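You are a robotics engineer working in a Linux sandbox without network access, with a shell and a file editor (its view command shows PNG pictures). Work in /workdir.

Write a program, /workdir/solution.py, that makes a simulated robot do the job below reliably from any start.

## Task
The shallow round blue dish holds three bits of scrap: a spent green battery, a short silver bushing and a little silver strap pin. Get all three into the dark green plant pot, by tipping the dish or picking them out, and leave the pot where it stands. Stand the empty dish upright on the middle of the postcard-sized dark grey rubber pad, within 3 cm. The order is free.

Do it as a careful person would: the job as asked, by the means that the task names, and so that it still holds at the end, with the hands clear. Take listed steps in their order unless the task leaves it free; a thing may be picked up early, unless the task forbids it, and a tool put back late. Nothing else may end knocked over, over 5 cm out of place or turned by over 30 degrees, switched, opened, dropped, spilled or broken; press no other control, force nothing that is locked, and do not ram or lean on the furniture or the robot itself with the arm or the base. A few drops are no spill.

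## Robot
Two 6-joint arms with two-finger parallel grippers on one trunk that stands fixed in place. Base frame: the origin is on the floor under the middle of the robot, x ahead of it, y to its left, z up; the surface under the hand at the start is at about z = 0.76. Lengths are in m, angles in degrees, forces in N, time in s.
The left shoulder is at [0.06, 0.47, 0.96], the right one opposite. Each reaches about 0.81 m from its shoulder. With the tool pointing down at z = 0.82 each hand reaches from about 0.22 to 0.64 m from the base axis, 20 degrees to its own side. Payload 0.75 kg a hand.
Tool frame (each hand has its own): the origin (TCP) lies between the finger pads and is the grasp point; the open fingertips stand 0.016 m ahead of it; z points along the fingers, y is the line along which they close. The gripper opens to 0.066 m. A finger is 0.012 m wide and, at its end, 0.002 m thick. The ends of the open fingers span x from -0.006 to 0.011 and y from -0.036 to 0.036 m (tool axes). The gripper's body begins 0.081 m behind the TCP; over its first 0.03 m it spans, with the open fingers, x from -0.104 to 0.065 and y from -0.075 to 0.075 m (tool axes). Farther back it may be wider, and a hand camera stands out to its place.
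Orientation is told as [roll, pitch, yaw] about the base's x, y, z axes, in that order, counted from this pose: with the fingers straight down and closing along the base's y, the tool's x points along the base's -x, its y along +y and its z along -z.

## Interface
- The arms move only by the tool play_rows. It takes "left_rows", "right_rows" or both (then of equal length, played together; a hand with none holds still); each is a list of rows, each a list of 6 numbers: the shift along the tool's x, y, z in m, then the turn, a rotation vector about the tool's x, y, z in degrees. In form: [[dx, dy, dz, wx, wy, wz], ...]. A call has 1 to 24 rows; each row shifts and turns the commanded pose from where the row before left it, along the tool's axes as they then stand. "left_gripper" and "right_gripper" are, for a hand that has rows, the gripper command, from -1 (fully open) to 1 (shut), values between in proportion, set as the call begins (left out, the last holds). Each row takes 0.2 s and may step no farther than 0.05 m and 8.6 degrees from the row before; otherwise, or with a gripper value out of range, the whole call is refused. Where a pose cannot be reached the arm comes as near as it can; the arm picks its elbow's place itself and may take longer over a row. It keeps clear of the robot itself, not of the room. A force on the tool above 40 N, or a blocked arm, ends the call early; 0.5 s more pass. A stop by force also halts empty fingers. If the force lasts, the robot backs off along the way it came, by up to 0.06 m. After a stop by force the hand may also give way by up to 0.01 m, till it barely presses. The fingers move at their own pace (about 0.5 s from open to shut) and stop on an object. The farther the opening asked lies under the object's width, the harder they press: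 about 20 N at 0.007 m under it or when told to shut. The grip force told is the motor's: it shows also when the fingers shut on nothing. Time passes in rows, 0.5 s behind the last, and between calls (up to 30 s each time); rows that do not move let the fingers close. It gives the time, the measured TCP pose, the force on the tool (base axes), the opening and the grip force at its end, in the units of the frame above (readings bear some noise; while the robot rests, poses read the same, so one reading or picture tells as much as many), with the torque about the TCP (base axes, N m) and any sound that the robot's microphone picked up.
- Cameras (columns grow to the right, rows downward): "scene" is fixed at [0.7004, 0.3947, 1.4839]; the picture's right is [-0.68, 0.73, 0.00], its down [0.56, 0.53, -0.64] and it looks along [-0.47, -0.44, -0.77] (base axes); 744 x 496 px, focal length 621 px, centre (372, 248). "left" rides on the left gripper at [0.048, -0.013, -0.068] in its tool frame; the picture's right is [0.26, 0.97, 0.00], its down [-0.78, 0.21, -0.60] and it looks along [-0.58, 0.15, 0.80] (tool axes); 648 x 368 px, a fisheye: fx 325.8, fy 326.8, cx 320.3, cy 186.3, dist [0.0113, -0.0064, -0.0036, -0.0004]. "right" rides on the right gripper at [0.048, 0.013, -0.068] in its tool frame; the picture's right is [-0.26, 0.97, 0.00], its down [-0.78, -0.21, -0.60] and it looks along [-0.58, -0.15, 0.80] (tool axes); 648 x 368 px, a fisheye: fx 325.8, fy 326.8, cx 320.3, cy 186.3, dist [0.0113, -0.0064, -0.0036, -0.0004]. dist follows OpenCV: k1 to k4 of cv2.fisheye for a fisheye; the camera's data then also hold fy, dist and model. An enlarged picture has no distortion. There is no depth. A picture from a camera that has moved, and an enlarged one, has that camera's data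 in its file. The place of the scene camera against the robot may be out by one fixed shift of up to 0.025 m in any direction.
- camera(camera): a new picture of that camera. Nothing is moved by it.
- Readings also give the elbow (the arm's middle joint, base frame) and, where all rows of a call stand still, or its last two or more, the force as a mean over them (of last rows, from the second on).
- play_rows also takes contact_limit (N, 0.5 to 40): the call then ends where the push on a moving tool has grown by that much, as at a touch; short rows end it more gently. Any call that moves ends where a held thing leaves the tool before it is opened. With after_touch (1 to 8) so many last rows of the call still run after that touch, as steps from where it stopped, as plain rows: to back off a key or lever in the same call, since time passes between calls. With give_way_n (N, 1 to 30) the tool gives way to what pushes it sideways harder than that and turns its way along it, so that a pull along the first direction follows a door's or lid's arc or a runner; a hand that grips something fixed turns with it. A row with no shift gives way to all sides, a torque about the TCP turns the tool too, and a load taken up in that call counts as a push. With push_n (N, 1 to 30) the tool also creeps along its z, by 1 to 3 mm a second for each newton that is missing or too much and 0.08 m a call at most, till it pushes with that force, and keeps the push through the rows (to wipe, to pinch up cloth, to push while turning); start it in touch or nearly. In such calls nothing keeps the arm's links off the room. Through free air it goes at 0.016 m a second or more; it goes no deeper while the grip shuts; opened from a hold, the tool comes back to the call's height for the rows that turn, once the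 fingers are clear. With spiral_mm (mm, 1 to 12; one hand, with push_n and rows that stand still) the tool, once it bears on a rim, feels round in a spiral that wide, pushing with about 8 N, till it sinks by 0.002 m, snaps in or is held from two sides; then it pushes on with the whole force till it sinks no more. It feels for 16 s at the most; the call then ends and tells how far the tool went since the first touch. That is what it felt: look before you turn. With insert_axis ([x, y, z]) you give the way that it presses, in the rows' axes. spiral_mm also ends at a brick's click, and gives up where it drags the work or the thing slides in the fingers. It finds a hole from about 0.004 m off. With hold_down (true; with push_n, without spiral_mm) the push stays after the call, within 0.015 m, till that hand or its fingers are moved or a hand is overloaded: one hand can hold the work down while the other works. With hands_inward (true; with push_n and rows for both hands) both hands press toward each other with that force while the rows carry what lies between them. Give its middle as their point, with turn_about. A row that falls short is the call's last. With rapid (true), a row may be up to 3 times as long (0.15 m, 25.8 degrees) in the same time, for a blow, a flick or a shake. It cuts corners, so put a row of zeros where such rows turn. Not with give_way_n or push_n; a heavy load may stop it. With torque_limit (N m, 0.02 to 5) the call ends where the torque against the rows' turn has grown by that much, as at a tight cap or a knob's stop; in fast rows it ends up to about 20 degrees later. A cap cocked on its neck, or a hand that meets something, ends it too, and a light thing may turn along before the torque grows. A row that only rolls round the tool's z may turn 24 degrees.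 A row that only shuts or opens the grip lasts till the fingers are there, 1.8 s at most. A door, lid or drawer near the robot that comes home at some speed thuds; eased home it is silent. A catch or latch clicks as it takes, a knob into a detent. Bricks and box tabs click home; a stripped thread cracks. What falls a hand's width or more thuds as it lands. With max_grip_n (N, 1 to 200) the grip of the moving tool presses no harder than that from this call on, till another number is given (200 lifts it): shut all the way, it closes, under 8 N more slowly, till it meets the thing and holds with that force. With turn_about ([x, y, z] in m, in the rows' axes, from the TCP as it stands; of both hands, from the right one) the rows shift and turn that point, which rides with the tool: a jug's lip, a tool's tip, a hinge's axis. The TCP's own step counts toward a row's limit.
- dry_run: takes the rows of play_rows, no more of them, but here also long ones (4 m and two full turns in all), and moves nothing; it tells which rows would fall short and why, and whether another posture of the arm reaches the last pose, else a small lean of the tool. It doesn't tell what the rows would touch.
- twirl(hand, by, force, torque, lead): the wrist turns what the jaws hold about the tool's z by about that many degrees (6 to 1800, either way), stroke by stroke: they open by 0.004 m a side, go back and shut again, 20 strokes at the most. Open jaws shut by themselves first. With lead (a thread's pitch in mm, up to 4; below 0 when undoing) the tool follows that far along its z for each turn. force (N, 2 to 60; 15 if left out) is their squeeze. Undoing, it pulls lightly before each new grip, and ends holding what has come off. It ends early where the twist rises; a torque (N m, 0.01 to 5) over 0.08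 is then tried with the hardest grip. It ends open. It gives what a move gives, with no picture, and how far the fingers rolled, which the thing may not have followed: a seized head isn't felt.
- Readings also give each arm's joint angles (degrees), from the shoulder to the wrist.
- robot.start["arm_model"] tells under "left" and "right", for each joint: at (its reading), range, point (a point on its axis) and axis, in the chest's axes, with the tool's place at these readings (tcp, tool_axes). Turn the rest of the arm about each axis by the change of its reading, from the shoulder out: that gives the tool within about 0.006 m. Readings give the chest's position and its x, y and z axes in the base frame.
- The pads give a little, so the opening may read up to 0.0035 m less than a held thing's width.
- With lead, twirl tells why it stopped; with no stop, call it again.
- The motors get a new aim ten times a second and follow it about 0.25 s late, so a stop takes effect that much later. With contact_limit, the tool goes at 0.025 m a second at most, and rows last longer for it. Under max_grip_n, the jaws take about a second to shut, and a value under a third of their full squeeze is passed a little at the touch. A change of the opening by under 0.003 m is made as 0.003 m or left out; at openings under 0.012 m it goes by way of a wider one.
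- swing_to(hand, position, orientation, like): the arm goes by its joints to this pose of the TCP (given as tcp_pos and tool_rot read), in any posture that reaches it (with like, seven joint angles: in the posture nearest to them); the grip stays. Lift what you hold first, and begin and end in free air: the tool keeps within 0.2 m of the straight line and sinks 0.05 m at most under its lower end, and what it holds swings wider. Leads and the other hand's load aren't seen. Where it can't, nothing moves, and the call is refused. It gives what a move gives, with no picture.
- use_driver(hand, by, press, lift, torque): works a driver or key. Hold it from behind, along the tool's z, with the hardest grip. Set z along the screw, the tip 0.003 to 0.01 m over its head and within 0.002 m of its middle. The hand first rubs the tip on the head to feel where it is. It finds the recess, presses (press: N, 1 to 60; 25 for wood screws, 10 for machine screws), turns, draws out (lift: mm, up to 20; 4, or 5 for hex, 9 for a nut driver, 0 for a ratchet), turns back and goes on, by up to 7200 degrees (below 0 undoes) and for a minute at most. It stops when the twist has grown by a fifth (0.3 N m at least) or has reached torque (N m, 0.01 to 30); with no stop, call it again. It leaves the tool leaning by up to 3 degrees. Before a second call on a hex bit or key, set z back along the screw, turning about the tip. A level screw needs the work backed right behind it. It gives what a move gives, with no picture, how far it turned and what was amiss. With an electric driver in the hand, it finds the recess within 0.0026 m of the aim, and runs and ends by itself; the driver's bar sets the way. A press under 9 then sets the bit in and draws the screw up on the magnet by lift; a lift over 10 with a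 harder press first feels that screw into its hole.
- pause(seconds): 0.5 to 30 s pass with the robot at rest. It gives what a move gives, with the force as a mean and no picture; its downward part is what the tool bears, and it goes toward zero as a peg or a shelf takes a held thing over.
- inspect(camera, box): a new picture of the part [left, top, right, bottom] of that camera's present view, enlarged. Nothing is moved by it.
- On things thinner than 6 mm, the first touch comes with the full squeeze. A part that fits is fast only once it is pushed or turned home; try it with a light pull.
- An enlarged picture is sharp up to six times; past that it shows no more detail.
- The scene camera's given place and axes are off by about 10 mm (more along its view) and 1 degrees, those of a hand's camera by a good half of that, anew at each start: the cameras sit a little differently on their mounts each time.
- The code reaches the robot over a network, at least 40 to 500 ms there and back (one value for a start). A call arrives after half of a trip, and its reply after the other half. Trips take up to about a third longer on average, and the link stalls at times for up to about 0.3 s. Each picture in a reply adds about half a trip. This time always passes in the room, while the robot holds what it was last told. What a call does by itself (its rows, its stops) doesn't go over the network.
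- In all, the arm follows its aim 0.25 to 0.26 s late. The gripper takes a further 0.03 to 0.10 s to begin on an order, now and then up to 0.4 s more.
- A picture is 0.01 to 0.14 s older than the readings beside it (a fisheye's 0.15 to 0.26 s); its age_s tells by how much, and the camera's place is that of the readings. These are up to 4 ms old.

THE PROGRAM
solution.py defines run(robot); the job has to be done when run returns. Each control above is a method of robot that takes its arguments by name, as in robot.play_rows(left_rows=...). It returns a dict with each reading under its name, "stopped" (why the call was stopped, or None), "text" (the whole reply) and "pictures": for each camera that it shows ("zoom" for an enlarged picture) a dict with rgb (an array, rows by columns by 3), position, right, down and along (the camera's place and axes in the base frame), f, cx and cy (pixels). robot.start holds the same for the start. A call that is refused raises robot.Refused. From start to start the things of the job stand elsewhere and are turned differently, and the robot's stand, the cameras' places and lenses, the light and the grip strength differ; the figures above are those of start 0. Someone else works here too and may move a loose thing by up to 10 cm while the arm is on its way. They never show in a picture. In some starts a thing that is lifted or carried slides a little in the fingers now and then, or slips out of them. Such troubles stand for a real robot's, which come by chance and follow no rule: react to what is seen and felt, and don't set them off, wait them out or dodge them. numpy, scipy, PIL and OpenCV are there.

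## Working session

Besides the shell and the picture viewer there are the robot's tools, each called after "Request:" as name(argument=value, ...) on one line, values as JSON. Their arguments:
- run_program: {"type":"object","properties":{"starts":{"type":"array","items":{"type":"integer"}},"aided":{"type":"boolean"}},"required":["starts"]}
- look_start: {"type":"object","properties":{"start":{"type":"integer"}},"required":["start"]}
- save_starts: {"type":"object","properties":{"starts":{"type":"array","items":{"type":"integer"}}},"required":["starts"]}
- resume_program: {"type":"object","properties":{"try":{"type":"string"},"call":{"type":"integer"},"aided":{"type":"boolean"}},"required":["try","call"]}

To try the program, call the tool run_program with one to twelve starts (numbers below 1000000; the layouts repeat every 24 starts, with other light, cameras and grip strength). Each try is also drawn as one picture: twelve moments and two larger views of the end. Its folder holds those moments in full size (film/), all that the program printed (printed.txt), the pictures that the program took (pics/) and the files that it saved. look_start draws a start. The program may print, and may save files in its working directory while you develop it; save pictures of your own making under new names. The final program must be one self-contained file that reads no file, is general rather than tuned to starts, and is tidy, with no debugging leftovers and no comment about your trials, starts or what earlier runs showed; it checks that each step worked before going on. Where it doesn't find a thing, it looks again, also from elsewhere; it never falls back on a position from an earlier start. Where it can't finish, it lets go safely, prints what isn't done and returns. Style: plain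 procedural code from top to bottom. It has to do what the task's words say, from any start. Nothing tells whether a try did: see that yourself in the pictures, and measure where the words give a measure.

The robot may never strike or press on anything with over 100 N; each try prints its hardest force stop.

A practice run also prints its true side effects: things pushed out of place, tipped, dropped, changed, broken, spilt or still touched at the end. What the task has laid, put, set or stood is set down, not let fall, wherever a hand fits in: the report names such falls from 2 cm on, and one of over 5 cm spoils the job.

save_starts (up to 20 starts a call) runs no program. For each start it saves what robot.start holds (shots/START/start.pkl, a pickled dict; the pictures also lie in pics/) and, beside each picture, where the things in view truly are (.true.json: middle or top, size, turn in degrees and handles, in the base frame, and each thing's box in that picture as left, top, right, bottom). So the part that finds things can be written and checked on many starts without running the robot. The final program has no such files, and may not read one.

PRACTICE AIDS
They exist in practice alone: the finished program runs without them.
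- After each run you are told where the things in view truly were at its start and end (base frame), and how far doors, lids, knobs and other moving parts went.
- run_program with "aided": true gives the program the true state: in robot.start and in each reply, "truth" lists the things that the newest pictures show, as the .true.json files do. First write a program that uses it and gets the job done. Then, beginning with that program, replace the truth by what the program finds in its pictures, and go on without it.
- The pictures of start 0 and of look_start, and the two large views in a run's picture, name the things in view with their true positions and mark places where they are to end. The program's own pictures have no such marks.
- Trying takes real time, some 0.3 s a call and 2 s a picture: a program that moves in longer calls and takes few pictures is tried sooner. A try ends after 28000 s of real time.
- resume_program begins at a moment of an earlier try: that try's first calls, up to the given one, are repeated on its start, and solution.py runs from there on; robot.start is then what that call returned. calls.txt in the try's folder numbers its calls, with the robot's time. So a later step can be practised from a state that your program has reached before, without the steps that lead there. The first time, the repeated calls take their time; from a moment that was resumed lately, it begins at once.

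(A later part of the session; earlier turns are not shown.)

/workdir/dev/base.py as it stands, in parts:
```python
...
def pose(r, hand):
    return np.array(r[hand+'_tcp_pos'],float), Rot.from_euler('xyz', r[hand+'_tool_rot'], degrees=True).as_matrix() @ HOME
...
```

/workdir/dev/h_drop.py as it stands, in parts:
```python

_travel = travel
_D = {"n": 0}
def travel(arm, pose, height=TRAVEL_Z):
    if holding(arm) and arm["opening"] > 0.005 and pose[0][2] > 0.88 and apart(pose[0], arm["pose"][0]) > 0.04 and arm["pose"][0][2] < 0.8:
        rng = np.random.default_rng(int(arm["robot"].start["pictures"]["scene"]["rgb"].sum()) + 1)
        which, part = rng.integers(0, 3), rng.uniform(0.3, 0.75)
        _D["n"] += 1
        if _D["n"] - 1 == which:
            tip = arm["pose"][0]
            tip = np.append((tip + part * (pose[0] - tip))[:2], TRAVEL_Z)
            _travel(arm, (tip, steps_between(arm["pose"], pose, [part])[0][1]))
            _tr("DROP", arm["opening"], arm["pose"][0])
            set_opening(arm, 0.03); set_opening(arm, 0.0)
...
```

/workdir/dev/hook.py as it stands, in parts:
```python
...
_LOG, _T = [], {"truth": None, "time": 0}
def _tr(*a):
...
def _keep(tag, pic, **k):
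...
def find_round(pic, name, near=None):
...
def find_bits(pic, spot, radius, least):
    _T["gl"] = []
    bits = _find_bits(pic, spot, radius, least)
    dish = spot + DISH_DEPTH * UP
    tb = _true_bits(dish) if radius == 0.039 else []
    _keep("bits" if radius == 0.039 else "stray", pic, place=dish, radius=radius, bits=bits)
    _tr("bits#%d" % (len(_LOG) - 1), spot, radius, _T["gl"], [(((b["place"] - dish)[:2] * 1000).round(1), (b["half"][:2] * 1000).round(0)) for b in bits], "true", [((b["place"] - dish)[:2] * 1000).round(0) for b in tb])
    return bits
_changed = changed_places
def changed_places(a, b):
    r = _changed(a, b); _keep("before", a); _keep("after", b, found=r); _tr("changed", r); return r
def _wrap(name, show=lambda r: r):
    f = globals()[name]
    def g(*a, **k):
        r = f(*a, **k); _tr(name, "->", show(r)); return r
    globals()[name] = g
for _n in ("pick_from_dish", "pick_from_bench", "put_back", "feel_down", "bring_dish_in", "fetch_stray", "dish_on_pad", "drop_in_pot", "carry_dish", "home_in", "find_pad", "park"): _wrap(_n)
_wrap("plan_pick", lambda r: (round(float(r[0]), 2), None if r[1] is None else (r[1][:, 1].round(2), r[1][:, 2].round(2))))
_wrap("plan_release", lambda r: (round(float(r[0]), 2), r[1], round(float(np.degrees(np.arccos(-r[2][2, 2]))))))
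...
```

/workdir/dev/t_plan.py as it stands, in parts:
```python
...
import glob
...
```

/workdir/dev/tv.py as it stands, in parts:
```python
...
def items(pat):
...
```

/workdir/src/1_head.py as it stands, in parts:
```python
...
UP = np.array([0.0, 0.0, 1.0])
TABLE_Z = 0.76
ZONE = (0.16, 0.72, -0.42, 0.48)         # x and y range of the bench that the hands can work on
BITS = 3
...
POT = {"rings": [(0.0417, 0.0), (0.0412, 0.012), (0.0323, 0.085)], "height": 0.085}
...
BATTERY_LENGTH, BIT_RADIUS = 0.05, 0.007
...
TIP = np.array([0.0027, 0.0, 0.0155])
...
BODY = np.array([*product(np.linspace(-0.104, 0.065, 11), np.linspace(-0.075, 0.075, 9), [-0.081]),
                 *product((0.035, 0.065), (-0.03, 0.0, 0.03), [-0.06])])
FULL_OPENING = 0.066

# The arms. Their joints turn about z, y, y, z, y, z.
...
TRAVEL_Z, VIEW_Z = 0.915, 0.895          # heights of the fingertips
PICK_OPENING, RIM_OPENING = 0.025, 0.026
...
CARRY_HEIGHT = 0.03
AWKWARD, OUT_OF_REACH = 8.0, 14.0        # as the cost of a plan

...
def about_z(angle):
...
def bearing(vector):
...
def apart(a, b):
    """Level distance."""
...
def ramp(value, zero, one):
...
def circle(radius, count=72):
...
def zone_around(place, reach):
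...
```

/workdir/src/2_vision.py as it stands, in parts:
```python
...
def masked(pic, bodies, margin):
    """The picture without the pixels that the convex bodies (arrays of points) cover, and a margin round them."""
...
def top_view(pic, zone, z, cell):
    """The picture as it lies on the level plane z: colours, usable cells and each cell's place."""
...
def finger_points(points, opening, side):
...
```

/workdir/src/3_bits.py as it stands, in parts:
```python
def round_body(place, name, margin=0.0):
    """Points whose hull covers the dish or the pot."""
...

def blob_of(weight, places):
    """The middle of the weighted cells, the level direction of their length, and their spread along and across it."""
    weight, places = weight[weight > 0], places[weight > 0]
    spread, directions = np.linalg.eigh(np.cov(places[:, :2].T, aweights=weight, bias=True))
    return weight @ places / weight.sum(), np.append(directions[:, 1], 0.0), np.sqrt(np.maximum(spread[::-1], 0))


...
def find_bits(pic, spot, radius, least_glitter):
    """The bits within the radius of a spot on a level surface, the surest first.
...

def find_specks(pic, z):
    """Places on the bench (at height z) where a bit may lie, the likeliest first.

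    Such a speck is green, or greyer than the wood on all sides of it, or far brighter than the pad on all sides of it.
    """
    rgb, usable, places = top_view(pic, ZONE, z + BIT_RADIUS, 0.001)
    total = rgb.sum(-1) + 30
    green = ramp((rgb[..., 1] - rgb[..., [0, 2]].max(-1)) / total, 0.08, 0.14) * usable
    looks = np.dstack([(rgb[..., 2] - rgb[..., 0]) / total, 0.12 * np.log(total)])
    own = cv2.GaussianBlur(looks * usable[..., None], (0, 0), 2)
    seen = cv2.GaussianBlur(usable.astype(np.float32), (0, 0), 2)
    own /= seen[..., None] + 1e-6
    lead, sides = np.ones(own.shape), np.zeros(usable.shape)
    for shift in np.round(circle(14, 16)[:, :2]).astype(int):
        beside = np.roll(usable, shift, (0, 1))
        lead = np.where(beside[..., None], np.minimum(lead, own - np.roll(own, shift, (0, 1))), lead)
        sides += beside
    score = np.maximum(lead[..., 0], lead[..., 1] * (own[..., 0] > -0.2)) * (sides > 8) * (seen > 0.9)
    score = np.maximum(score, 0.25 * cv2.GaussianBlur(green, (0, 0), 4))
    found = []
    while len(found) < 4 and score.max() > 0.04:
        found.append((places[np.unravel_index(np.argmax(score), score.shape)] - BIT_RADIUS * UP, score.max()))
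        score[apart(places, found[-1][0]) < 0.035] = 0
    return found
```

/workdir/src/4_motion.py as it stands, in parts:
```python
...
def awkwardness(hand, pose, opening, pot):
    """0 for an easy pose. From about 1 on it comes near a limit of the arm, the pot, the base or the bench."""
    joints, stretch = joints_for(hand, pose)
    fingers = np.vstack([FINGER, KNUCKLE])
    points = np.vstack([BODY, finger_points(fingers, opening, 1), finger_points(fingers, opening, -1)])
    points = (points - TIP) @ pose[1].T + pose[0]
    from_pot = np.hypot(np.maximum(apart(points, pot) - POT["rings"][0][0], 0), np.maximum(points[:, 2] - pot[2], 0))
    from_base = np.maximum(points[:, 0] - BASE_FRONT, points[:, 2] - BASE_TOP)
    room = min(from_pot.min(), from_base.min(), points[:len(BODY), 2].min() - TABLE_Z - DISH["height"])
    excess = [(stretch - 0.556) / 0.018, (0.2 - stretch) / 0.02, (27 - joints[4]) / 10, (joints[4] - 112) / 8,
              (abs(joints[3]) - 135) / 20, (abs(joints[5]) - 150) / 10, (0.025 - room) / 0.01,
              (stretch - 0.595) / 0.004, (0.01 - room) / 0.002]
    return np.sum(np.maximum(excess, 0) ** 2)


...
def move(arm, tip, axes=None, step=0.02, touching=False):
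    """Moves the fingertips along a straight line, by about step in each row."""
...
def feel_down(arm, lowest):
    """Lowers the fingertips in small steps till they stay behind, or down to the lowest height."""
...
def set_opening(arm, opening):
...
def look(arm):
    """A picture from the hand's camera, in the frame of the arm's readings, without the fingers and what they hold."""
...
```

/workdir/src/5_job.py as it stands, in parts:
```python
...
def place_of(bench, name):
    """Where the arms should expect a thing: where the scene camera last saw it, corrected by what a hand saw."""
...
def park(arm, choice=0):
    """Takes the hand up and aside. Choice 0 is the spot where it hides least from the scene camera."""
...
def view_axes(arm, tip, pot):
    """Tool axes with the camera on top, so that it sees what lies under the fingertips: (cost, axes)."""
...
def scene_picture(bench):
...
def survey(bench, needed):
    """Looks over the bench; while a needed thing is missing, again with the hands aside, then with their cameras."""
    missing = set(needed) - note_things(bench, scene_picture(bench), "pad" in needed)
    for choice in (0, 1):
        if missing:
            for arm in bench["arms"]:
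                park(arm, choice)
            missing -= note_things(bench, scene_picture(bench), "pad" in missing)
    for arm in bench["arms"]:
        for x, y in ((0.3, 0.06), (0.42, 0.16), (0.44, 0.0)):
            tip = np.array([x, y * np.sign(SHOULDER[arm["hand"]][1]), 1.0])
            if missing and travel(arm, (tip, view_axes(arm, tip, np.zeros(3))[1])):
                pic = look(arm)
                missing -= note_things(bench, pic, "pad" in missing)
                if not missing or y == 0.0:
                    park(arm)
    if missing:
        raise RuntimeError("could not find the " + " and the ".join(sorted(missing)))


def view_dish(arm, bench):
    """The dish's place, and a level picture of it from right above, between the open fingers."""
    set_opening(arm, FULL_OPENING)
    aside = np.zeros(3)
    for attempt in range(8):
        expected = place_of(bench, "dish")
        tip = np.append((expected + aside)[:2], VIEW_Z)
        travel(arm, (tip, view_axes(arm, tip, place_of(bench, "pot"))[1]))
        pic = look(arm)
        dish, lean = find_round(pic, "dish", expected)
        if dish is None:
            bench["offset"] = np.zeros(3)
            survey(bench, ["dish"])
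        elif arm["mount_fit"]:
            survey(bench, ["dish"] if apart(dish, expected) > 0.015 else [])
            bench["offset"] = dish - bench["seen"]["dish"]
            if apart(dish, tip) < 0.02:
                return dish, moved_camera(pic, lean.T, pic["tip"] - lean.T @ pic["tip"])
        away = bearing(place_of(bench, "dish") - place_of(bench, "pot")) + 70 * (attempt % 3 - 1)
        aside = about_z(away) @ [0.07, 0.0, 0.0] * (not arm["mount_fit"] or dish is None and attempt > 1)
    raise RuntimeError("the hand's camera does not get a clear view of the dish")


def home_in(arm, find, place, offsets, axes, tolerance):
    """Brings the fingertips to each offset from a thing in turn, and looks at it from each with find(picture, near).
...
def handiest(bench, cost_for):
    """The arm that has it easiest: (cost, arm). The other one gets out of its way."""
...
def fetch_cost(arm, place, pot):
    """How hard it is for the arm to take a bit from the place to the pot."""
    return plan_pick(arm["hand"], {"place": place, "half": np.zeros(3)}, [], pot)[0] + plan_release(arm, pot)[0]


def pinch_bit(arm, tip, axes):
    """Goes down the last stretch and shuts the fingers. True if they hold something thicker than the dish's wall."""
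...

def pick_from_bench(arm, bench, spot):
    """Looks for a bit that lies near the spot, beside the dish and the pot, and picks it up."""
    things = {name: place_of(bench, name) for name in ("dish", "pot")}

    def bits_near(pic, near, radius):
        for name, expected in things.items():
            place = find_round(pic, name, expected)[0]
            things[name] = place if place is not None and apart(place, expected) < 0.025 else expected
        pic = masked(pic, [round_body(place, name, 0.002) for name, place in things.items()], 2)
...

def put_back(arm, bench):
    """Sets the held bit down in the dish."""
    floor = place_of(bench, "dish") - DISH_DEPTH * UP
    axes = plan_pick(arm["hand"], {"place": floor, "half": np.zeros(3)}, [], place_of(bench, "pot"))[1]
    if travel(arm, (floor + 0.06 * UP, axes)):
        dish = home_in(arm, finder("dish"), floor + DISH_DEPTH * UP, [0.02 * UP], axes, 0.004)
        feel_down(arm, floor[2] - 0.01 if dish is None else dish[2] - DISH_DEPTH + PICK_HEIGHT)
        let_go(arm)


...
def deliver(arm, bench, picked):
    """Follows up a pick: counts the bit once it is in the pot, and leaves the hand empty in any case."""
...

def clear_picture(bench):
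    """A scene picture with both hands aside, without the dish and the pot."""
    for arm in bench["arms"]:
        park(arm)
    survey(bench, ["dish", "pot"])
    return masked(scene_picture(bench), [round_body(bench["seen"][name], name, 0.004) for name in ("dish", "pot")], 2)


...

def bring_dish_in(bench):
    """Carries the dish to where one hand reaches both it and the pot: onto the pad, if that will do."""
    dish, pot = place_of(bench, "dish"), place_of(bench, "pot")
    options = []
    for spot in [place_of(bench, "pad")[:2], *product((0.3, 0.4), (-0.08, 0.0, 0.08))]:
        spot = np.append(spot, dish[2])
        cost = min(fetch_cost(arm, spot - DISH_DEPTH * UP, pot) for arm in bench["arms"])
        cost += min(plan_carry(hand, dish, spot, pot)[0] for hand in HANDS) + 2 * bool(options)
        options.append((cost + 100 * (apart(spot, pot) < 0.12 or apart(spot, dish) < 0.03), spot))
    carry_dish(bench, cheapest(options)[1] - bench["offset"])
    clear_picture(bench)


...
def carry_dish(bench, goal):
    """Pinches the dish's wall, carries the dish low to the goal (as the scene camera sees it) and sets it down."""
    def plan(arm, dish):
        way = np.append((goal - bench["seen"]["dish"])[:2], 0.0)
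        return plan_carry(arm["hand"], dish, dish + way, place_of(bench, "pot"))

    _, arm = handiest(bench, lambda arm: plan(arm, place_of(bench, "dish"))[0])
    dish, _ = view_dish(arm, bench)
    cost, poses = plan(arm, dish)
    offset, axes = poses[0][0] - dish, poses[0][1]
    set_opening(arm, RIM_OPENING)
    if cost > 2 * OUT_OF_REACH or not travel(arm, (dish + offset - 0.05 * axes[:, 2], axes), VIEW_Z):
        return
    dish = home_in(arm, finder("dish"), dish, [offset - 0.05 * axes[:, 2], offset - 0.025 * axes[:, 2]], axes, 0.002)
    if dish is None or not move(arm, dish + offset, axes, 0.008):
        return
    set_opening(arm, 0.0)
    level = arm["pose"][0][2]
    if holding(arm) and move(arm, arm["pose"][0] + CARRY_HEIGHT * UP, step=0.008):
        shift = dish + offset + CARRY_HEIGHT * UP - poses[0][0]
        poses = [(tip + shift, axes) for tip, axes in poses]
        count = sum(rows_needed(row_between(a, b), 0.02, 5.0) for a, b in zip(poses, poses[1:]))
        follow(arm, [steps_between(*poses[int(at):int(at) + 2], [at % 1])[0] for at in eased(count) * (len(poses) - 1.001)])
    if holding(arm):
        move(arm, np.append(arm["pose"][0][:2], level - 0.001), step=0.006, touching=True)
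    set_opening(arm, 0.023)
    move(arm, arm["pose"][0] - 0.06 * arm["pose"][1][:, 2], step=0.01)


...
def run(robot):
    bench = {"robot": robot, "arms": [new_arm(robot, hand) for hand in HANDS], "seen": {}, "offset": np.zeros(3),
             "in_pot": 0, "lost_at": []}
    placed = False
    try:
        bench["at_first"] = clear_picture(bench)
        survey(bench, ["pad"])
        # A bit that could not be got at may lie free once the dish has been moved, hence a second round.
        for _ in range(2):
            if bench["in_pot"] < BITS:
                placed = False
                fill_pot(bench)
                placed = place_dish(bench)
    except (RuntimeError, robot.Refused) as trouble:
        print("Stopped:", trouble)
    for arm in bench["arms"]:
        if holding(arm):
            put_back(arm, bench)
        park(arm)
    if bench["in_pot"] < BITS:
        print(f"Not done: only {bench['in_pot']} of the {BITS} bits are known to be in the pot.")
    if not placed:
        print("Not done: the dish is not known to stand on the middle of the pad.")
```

View /workdir/dev/a.png

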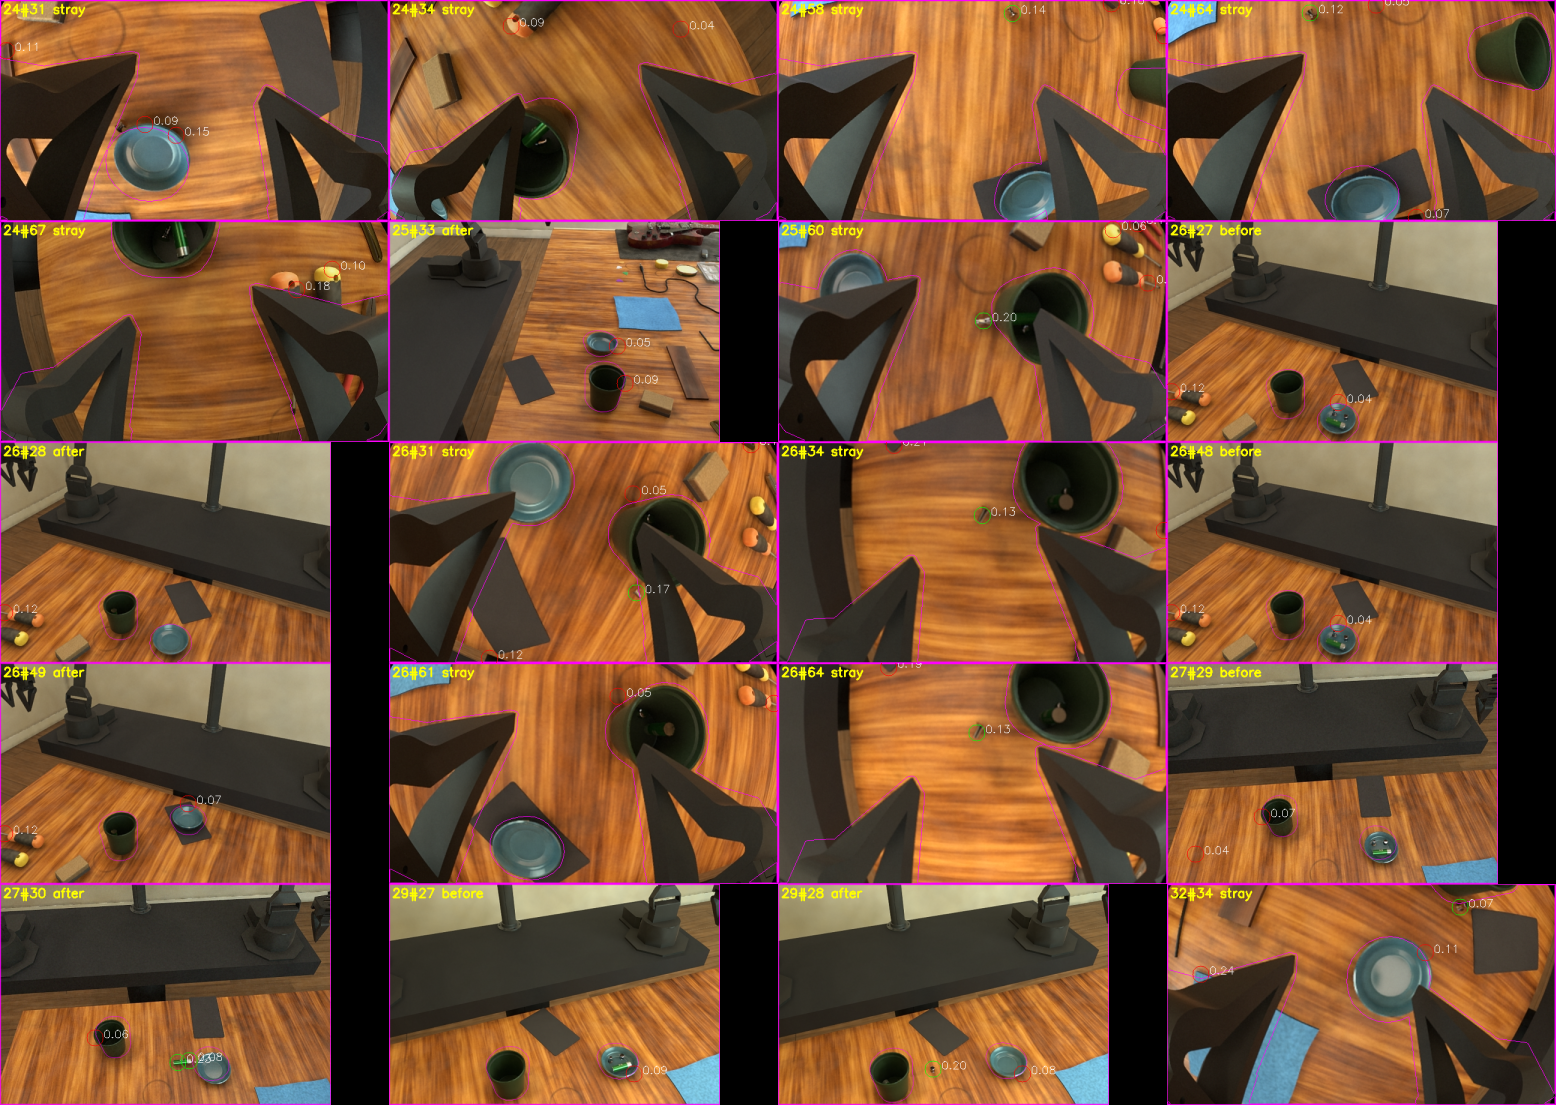

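```bash
cd /workdir; python - <<'E'
p='/workdir/src/3_bits.py'; s=open(p).read()
s=s[:s.index('def find_specks')]+'''def find_strays(pic, things, zone, z):
    """The bits that lie in the zone on the bench (at height z), the likeliest first. things tells where dish and pot are.

    Such a bit is green, or greyer than the wood on all sides of it, or far brighter than the pad on all sides of it.
    """
    clear = cv2.erode(top_view(pic, zone, z + BIT_RADIUS, 0.001)[1].astype(np.uint8), np.ones((11, 11), np.uint8))
    bodies, pivot = [], pic.get("tip", np.zeros(3))
    for name, expected in things.items():
        place, lean = find_round(pic, name, expected)
        if place is None or "tip" not in pic:
            bodies.append(round_body(expected, name, 0.015 if "tip" in pic else 0.008))
        else:
            bodies.append((round_body(place, name, 0.001) - pivot) @ lean.T + pivot)
    pic = masked(pic, bodies, 2)
    rgb, usable, places = top_view(pic, zone, z + BIT_RADIUS, 0.001)
    total = rgb.sum(-1) + 30
    looks = np.dstack([(rgb[..., 2] - rgb[..., 0]) / total, 0.12 * np.log(total)])
    seen = cv2.GaussianBlur(usable.astype(np.float32), (0, 0), 2)
    looks = cv2.GaussianBlur(looks * usable[..., None], (0, 0), 2) / (seen[..., None] + 1e-6)
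    lead, sides = np.ones(looks.shape), np.zeros(usable.shape)
    for shift in np.round(circle(14, 16)[:, :2]).astype(int):
        beside = np.roll(usable, shift, (0, 1))
        lead = np.where(beside[..., None], np.minimum(lead, looks - np.roll(looks, shift, (0, 1))), lead)
        sides += beside
    score = np.maximum(lead[..., 0], lead[..., 1] * (looks[..., 0] > -0.2)) * (sides > 8) * (seen > 0.9) * clear
    green = ramp((rgb[..., 1] - rgb[..., [0, 2]].max(-1)) / total, 0.08, 0.14) * usable
    score = np.maximum(score, 0.25 * cv2.GaussianBlur(green, (0, 0), 4))
    strays = []
    while len(strays) < BITS and score.max() > 0.07:
        speck = places[np.unravel_index(np.argmax(score), score.shape)] - BIT_RADIUS * UP
        bits = [bit for bit in find_bits(pic, speck, 0.04, 0.04)
                if apart(bit["place"], speck) < BIT_RADIUS + np.linalg.norm(bit["half"])]
        strays.append(bits[0] if bits else round_bit(speck))
        score[apart(places, strays[-1]["place"]) < 0.02 + np.linalg.norm(strays[-1]["half"])] = 0
    return strays
'''
s=s.replace('''def blob_of(''','''def round_bit(place):
    return {"place": place, "half": np.zeros(3)}


def blob_of(''')
open(p,'w').write(s)

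p='/workdir/src/4_motion.py'; s=open(p).read()
a=s.index('    points = np.vstack([BODY, finger_points'); b=s.index('    from_base =')
s=s[:a]+'''    points = np.vstack([BODY, SIGHT, finger_points(fingers, opening, 1), finger_points(fingers, opening, -1)])
    points = (points - TIP) @ pose[1].T + pose[0]
    above = points[:, 2] - pot[2]
    radii, depths = zip(*POT["rings"])
    beside = apart(points, pot) - np.interp(-above, depths, radii)
    from_pot = np.hypot(np.maximum(beside, 0), np.maximum(above, 0)) + np.minimum(np.maximum(beside, above), 0)
'''+s[b:]
open(p,'w').write(s)

p='/workdir/src/1_head.py'; s=open(p).read()
s=s.replace('''FULL_OPENING = 0.066
''','''SIGHT = np.linspace([0.012, 0.0, 0.0], [0.036, 0.0, -0.045], 3)  # between the fingertips and the camera
FULL_OPENING = 0.066
''')
s=s.replace('''AWKWARD, OUT_OF_REACH = 8.0, 14.0        # as the cost of a plan''','''AWKWARD, OUT_OF_REACH, HOPELESS = 8.0, 14.0, 35.0  # as the cost of a plan''')
open(p,'w').write(s)

p='/workdir/src/5_job.py'; s=open(p).read()
s=s.replace('{"place": place, "half": np.zeros(3)}','round_bit(place)').replace('{"place": floor, "half": np.zeros(3)}','round_bit(floor)').replace('cost > 2 * OUT_OF_REACH','cost > HOPELESS')
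a=s.index('def pick_from_bench('); b=s.index('def put_back(')
s=s[:a]+'''def strays_below(arm, bench, spot, zone):
    """Looks down on a spot on the bench, from clear of the dish and the pot, and gives the bits that lie in the zone."""
    things = {name: place_of(bench, name) for name in ("dish", "pot")}
    tip = np.append(spot[:2], VIEW_Z)
    for place in things.values():
        tip += about_z(bearing(tip - place)) @ [max(0.085 - apart(tip, place), 0.0), 0.0, 0.0]
    cost, axes = view_axes(arm, tip, things["pot"])
    set_opening(arm, FULL_OPENING)
    return find_strays(look(arm), things, zone, spot[2]) if cost < HOPELESS and travel(arm, (tip, axes)) else []


def pick_from_bench(arm, bench, spot):
    """Picks up the bit that lies on the bench near the spot, if a closer look bears it out."""
    things = {name: place_of(bench, name) for name in ("dish", "pot")}

    def find(pic, near):
        places = [bit["place"] for bit in find_strays(pic, things, zone_around(near, 0.06), near[2])]
        return min(places, key=lambda place: apart(place, near), default=None)

    bits = sorted(strays_below(arm, bench, spot, zone_around(spot, 0.06)), key=lambda bit: apart(bit["place"], spot))
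    if not bits:
        return False
    rim = [round_bit(place) for place in things["dish"] + circle(0.038, 36)]
    cost, axes = plan_pick(arm["hand"], bits[0], bits[1:] + rim, things["pot"])
    set_opening(arm, PICK_OPENING)
    if cost > HOPELESS or not travel(arm, (bits[0]["place"] + 0.045 * UP, axes)):
        return False
    place = home_in(arm, find, bits[0]["place"], [0.045 * UP], axes, 0.003)
    if place is None:
        return False
    # A bit is too small to tell its distance, so the bench's height is felt before the last aim is taken.
    move(arm, place + 0.015 * UP, axes, 0.008)
    feel_down(arm, place[2] - 0.02)
    place = home_in(arm, find, np.append(place[:2], arm["pose"][0][2]), [0.03 * UP], axes, 0.002)
    return place is not None and pinch_bit(arm, place + 0.001 * UP, axes)


'''+s[b:]
a=s.index('def clear_picture('); b=s.index('def bring_dish_in(')
s=s[:a]+'''def suspects(bench):
    """Yields places where a stray bit seems to lie: by the scene camera, then by a hand's, from round dish and pot."""
    overview(bench, ["dish", "pot"])
    things = {name: bench["seen"][name] for name in ("dish", "pot")}
    for bit in find_strays(scene_picture(bench), things, ZONE, TABLE_Z):
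        yield bit["place"] + bench["offset"]
    spots = np.vstack([place + circle(0.1, 5) for place in things.values()])
    last = bench["lost_at"][-1] if bench["lost_at"] else things["dish"]
    for spot in [last, *sorted(spots, key=lambda spot: apart(spot, last))]:
        spot = np.append(spot[:2], TABLE_Z) + bench["offset"]
        _, arm = handiest(bench, lambda arm: view_axes(arm, np.append(spot[:2], VIEW_Z), place_of(bench, "pot"))[0])
        for bit in strays_below(arm, bench, spot, ZONE):
            yield bit["place"]


def fetch_stray(bench):
    """Searches the bench for a missing bit and takes it to the pot. True if one was picked up."""
    tried = []
    for spot in suspects(bench):
        if sum(apart(spot, other) < 0.025 for other in tried) < 2:
            tried.append(spot)
            cost, arm = handiest(bench, lambda arm: fetch_cost(arm, spot, place_of(bench, "pot")))
            picked = cost < 2 * HOPELESS and pick_from_bench(arm, bench, spot)
            deliver(arm, bench, picked)
            if picked:
                return True
    return False


'''+s[b:]
s=s.replace('''        bench["at_first"] = clear_picture(bench)
        survey(bench, ["pad"])
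''','''        overview(bench, ["dish", "pot", "pad"])
''').replace('''    clear_picture(bench)
''','''    overview(bench, ["dish", "pot"])
''').replace('''    for arm in bench["arms"]:
        park(arm)
    survey(bench, ["dish", "pot", "pad"])
    return''','''    overview(bench, ["dish", "pot", "pad"])
    return''')
s=s.replace('''def view_dish(''','''def overview(bench, needed):
    for arm in bench["arms"]:
        park(arm)
    survey(bench, needed)


def view_dish(''')
open(p,'w').write(s)

p='/workdir/dev/hook.py'; s=open(p).read()
a=s.index('_changed = changed_places'); b=s.index('def _wrap')
s=s[:a]+'''_strays = find_strays
def find_strays(pic, things, zone, z):
    r = _strays(pic, things, zone, z); _keep("stray", pic, things=things, zone=zone, z=z, found=r)
    _tr("strays#%d" % (len(_LOG) - 1), [(b["place"].round(3), (b["half"][:2] * 1000).round(0)) for b in r], "true", [t["centre"] for t in _T["truth"] or [] if t["name"] in ("aa battery", "tuner bushing", "strap pin") and apart(t["centre"], things["pot"]) > 0.03]); return r
'''+s[b:]
s=s.replace('''    _keep("bits" if radius == 0.039 else "stray", pic, place=dish, radius=radius, bits=bits)
''','''    if radius != 0.039: return bits
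    _keep("bits", pic, place=dish, radius=radius, bits=bits)
''')
s=s.replace('_wrap("plan_pick", lambda r: (round(float(r[0]), 2), None if r[1] is None else (r[1][:, 1].round(2), r[1][:, 2].round(2))))','''_pp = plan_pick
def plan_pick(hand, bit, others, pot, dish=None):
    r = _pp(hand, bit, others, pot, dish)
    if others or dish is not None: _tr("plan_pick", round(float(r[0]), 2), r[1][:, 1].round(2), r[1][:, 2].round(2))
    return r''')
open(p,'w').write(s)
E
./build.sh dev False dev/h_drop.py; python dev/t_plan.py | cut -c1-140 | head -8
```

```text
1201 solution.py
0 [0.5  0.18] [ 0.47 -0.1 ] [0.29 0.08] fetch [  1.11 430.67] carry [  0.13 146.36] pot moved [1.36 5.57 8.44] 1.3s
1 [0.5  0.18] [ 0.5  -0.03] [0.3  0.03] fetch [  0.83 430.73] carry [  0.13 147.15] pot moved [0.97 1.68 2.74] 1.2s
2 [0.45 0.08] [ 0.45 -0.06] [0.29 0.07] fetch [0.85 7.01] carry [0.12 1.07] pot moved [0.97 1.77 2.46] 1.5s
3 [0.5  0.18] [ 0.41 -0.09] [0.32 0.19] fetch [  0.83 430.66] carry [  0.13 146.36] pot moved [1.02 1.9  2.45] 1.2s
4 [0.45 0.03] [ 0.36 -0.12] [0.3  0.03] fetch [1.02 2.77] carry [0.12 8.83] pot moved [1.22 1.78 1.79] 1.3s
5 [0.45 0.13] [ 0.42 -0.14] [0.28 0.  ] fetch [ 1.16 23.42] carry [0.12 5.36] pot moved [ 1.51  7.72 10.36] 1.2s
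6 [0.5  0.18] [ 0.45 -0.1 ] [0.32 0.17] fetch [  1.03 430.67] carry [  0.13 146.36] pot moved [1.29 4.32 6.22] 1.2s
7 [0.5  0.18] [0.49 0.01] [ 0.37 -0.03] fetch [  0.68 435.53] carry [  0.6  327.06] pot moved [0.74 1.15 1.47] 1.7s
```

Request:
run_program(starts=[24,26,32,28,30,33], aided=true)

```text
start 24: the program ran to its end; ended at 288 s after 147 calls; force stops 0; side effects: none; picture: runs/014_start24/film.png
truly, at the start (base frame, m): aa battery middle [0.512, 0.18, 0.774], turned -90.0 degrees; plant pot middle [0.47, -0.097, 0.803], turned 5.0 degrees; tuner bushing middle [0.484, 0.164, 0.775], turned -90.0 degrees; strap pin middle [0.484, 0.196, 0.772], turned -90.0 degrees; pick dish middle [0.5, 0.18, 0.772], turned -90.0 degrees; parts pad middle [0.288, 0.084, 0.761], turned 107.0 degrees; sanding block middle [0.62, -0.03, 0.773], turned -20.0 degrees
truly, at the end (base frame, m): plant pot middle [0.474, -0.108, 0.803], turned 6.0 degrees; pick dish middle [0.29, 0.092, 0.774], turned -142.0 degrees; parts pad middle [0.288, 0.084, 0.761], turned 107.0 degrees

start 26: the program ran to its end; ended at 634 s after 280 calls; force stops 1, the hardest at 40 N; side effects: none; picture: runs/014_start26/film.png
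truly, at the start (base frame, m): aa battery middle [0.462, 0.08, 0.774], turned -90.0 degrees; plant pot middle [0.446, -0.064, 0.803], turned -106.0 degrees; tuner bushing middle [0.434, 0.064, 0.775], turned -90.0 degrees; strap pin middle [0.434, 0.096, 0.772], turned -90.0 degrees; pick dish middle [0.45, 0.08, 0.772], turned -90.0 degrees; parts pad middle [0.29, 0.067, 0.761], turned -138.0 degrees; sanding block middle [0.57, -0.13, 0.773], turned -20.0 degrees; cross screwdriver middle [0.55, -0.36, 0.775], turned -82.0 degrees; flat screwdriver middle [0.605, -0.36, 0.775], turned -86.0 degrees
truly, at the end (base frame, m): aa battery middle [0.459, -0.087, 0.789], turned -73.0 degrees; plant pot middle [0.455, -0.077, 0.803], turned -105.0 degrees; tuner bushing middle [0.46, -0.066, 0.769], turned -58.0 degrees; pick dish middle [0.296, 0.07, 0.774], turned -133.0 degrees; parts pad middle [0.29, 0.067, 0.761], turned -138.0 degrees; cross screwdriver middle [0.55, -0.36, 0.775], turned -82.0 degrees; flat screwdriver middle [0.605, -0.36, 0.775], turned -86.0 degrees
truly, parts that move: polishing wheel turns from 0 (shut) to 360 (open) degrees: 0 at the start, 0 to 0 on the way, 0 at the end; polisher switch turns from -24 (shut) to 24 (open) degrees: -24 at the start, -24 to -24 on the way, -24 at the end

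start 32: the program ran to its end; ended at 708 s after 327 calls; force stops 0; side effects: green pot was pushed out of place; picture: runs/014_start32/film.png
truly, at the start (base frame, m): aa battery middle [0.462, 0.03, 0.774], turned -90.0 degrees; plant pot middle [0.44, -0.135, 0.803], turned -1.0 degrees; tuner bushing middle [0.434, 0.014, 0.775], turned -90.0 degrees; strap pin middle [0.434, 0.046, 0.772], turned -90.0 degrees; pick dish middle [0.45, 0.03, 0.772], turned -90.0 degrees; parts pad middle [0.305, -0.11, 0.761], turned 32.0 degrees; sanding block middle [0.57, -0.18, 0.773], turned -20.0 degrees; cross screwdriver middle [0.55, -0.41, 0.775], turned -82.0 degrees; buffing cloth middle [0.603, 0.228, 0.763], its own corners [[0.496, 0.325, 0.763], [0.504, 0.128, 0.763], [0.703, 0.135, 0.763], [0.695, 0.332, 0.763]], 100% lying open; flat screwdriver middle [0.605, -0.41, 0.775], turned -86.0 degrees; rosewood blank middle [0.67, -0.05, 0.763], turned -87.0 degrees; brass control plate middle [0.71, -0.25, 0.761], turned -70.0 degrees
truly, at the end (base frame, m): aa battery middle [0.475, -0.182, 0.771], turned -71.0 degrees; plant pot middle [0.483, -0.182, 0.803], turned 5.0 degrees; strap pin middle [0.484, -0.158, 0.77], turned -79.0 degrees; pick dish middle [0.31, -0.107, 0.774], turned -96.0 degrees; parts pad middle [0.305, -0.11, 0.761], turned 32.0 degrees; cross screwdriver middle [0.55, -0.41, 0.775], turned -82.0 degrees; flat screwdriver middle [0.605, -0.41, 0.775], turned -86.0 degrees

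start 28: the program ran to its end; ended at 562 s after 279 calls; force stops 1, the hardest at 40 N; side effects: none; picture: runs/014_start28/film.png
truly, at the start (base frame, m): aa battery middle [0.462, 0.03, 0.774], turned -90.0 degrees; plant pot middle [0.365, -0.119, 0.803], turned -134.0 degrees; tuner bushing middle [0.434, 0.014, 0.775], turned -90.0 degrees; strap pin middle [0.434, 0.046, 0.772], turned -90.0 degrees; pick dish middle [0.45, 0.03, 0.772], turned -90.0 degrees; parts pad middle [0.304, 0.033, 0.761], turned 176.0 degrees; sanding block middle [0.57, -0.18, 0.773], turned -20.0 degrees; buffing cloth middle [0.603, 0.228, 0.763], its own corners [[0.496, 0.325, 0.763], [0.504, 0.128, 0.763], [0.703, 0.135, 0.763], [0.695, 0.332, 0.763]], 100% lying open; rosewood blank middle [0.67, -0.05, 0.763], turned -87.0 degrees; cross screwdriver middle [0.55, -0.41, 0.775], turned -82.0 degrees
truly, at the end (base frame, m): plant pot middle [0.368, -0.136, 0.803], turned -133.0 degrees; tuner bushing middle [0.391, -0.134, 0.772], turned -89.0 degrees; pick dish middle [0.306, 0.039, 0.774], turned -134.0 degrees; parts pad middle [0.304, 0.033, 0.761], turned 176.0 degrees; cross screwdriver middle [0.55, -0.41, 0.775], turned -82.0 degrees; flat screwdriver middle [0.605, -0.41, 0.775], turned -86.0 degrees
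truly, parts that move: amp gain knob turns from 0 (shut) to 300 (open) degrees: 90 at the start, 90 to 90 on the way, 90 at the end; amp tone knob turns from 0 (shut) to 300 (open) degrees: 150 at the start, 150 to 150 on the way, 150 at the end; amp volume knob turns from 0 (shut) to 300 (open) degrees: 0 at the start, 0 to 0 on the way, 0 at the end; tuner button slides from 0 (shut) to 2 (open) mm: -0 at the start, -0 to -0 on the way, -0 at the end; amp power switch turns from -24 (shut) to 24 (open) degrees: -24 at the start, -24 to -24 on the way, -24 at the end; polisher switch turns from -24 (shut) to 24 (open) degrees: -24 at the start, -24 to -24 on the way, -24 at the end; polishing wheel turns from 0 (shut) to 360 (open) degrees: 0 at the start, 0 to 0 on the way, 0 at the end

start 30: the program ran to its end; ended at 313 s after 151 calls; force stops 0; side effects: none; picture: runs/014_start30/film.png
truly, at the start (base frame, m): aa battery middle [0.512, 0.18, 0.774], turned -90.0 degrees; plant pot middle [0.446, -0.101, 0.803], turned 122.0 degrees; tuner bushing middle [0.484, 0.164, 0.775], turned -90.0 degrees; strap pin middle [0.484, 0.196, 0.772], turned -90.0 degrees; pick dish middle [0.5, 0.18, 0.772], turned -90.0 degrees; parts pad middle [0.323, 0.17, 0.761], turned 58.0 degrees; sanding block middle [0.62, -0.03, 0.773], turned -20.0 degrees; cross screwdriver middle [0.6, -0.26, 0.775], turned -82.0 degrees; flat screwdriver middle [0.655, -0.26, 0.775], turned -86.0 degrees
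truly, at the end (base frame, m): plant pot middle [0.445, -0.102, 0.803], turned 122.0 degrees; pick dish middle [0.326, 0.166, 0.774], turned -133.0 degrees; parts pad middle [0.323, 0.17, 0.761], turned 58.0 degrees

start 33: the program ran to its end; ended at 396 s after 196 calls; force stops 0; side effects: none; picture: runs/014_start33/film.png
truly, at the start (base frame, m): aa battery middle [0.462, 0.13, 0.774], turned -90.0 degrees; plant pot middle [0.463, -0.124, 0.803], turned -2.0 degrees; tuner bushing middle [0.434, 0.114, 0.775], turned -90.0 degrees; strap pin middle [0.434, 0.146, 0.772], turned -90.0 degrees; pick dish middle [0.45, 0.13, 0.772], turned -90.0 degrees; parts pad middle [0.301, 0.055, 0.761], turned 113.0 degrees; buffing cloth middle [0.603, 0.328, 0.763], its own corners [[0.496, 0.425, 0.763], [0.504, 0.228, 0.763], [0.703, 0.235, 0.763], [0.695, 0.432, 0.763]], 100% lying open; sanding block middle [0.57, -0.08, 0.773], turned -20.0 degrees; rosewood blank middle [0.67, 0.05, 0.763], turned -87.0 degrees
truly, at the end (base frame, m): plant pot middle [0.464, -0.132, 0.803], turned 0.0 degrees; pick dish middle [0.296, 0.047, 0.774], turned -145.0 degrees; parts pad middle [0.301, 0.055, 0.761], turned 113.0 degrees; cross screwdriver middle [0.55, -0.31, 0.775], turned -82.0 degrees; buffing cloth middle [0.603, 0.328, 0.763], its own corners [[0.496, 0.425, 0.763], [0.504, 0.228, 0.763], [0.703, 0.235, 0.763], [0.695, 0.432, 0.763]], 100% lying open; flat screwdriver middle [0.605, -0.31, 0.775], turned -86.0 degrees
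truly, parts that move: polisher switch turns from -24 (shut) to 24 (open) degrees: -24 at the start, -24 to -24 on the way, -24 at the end
```

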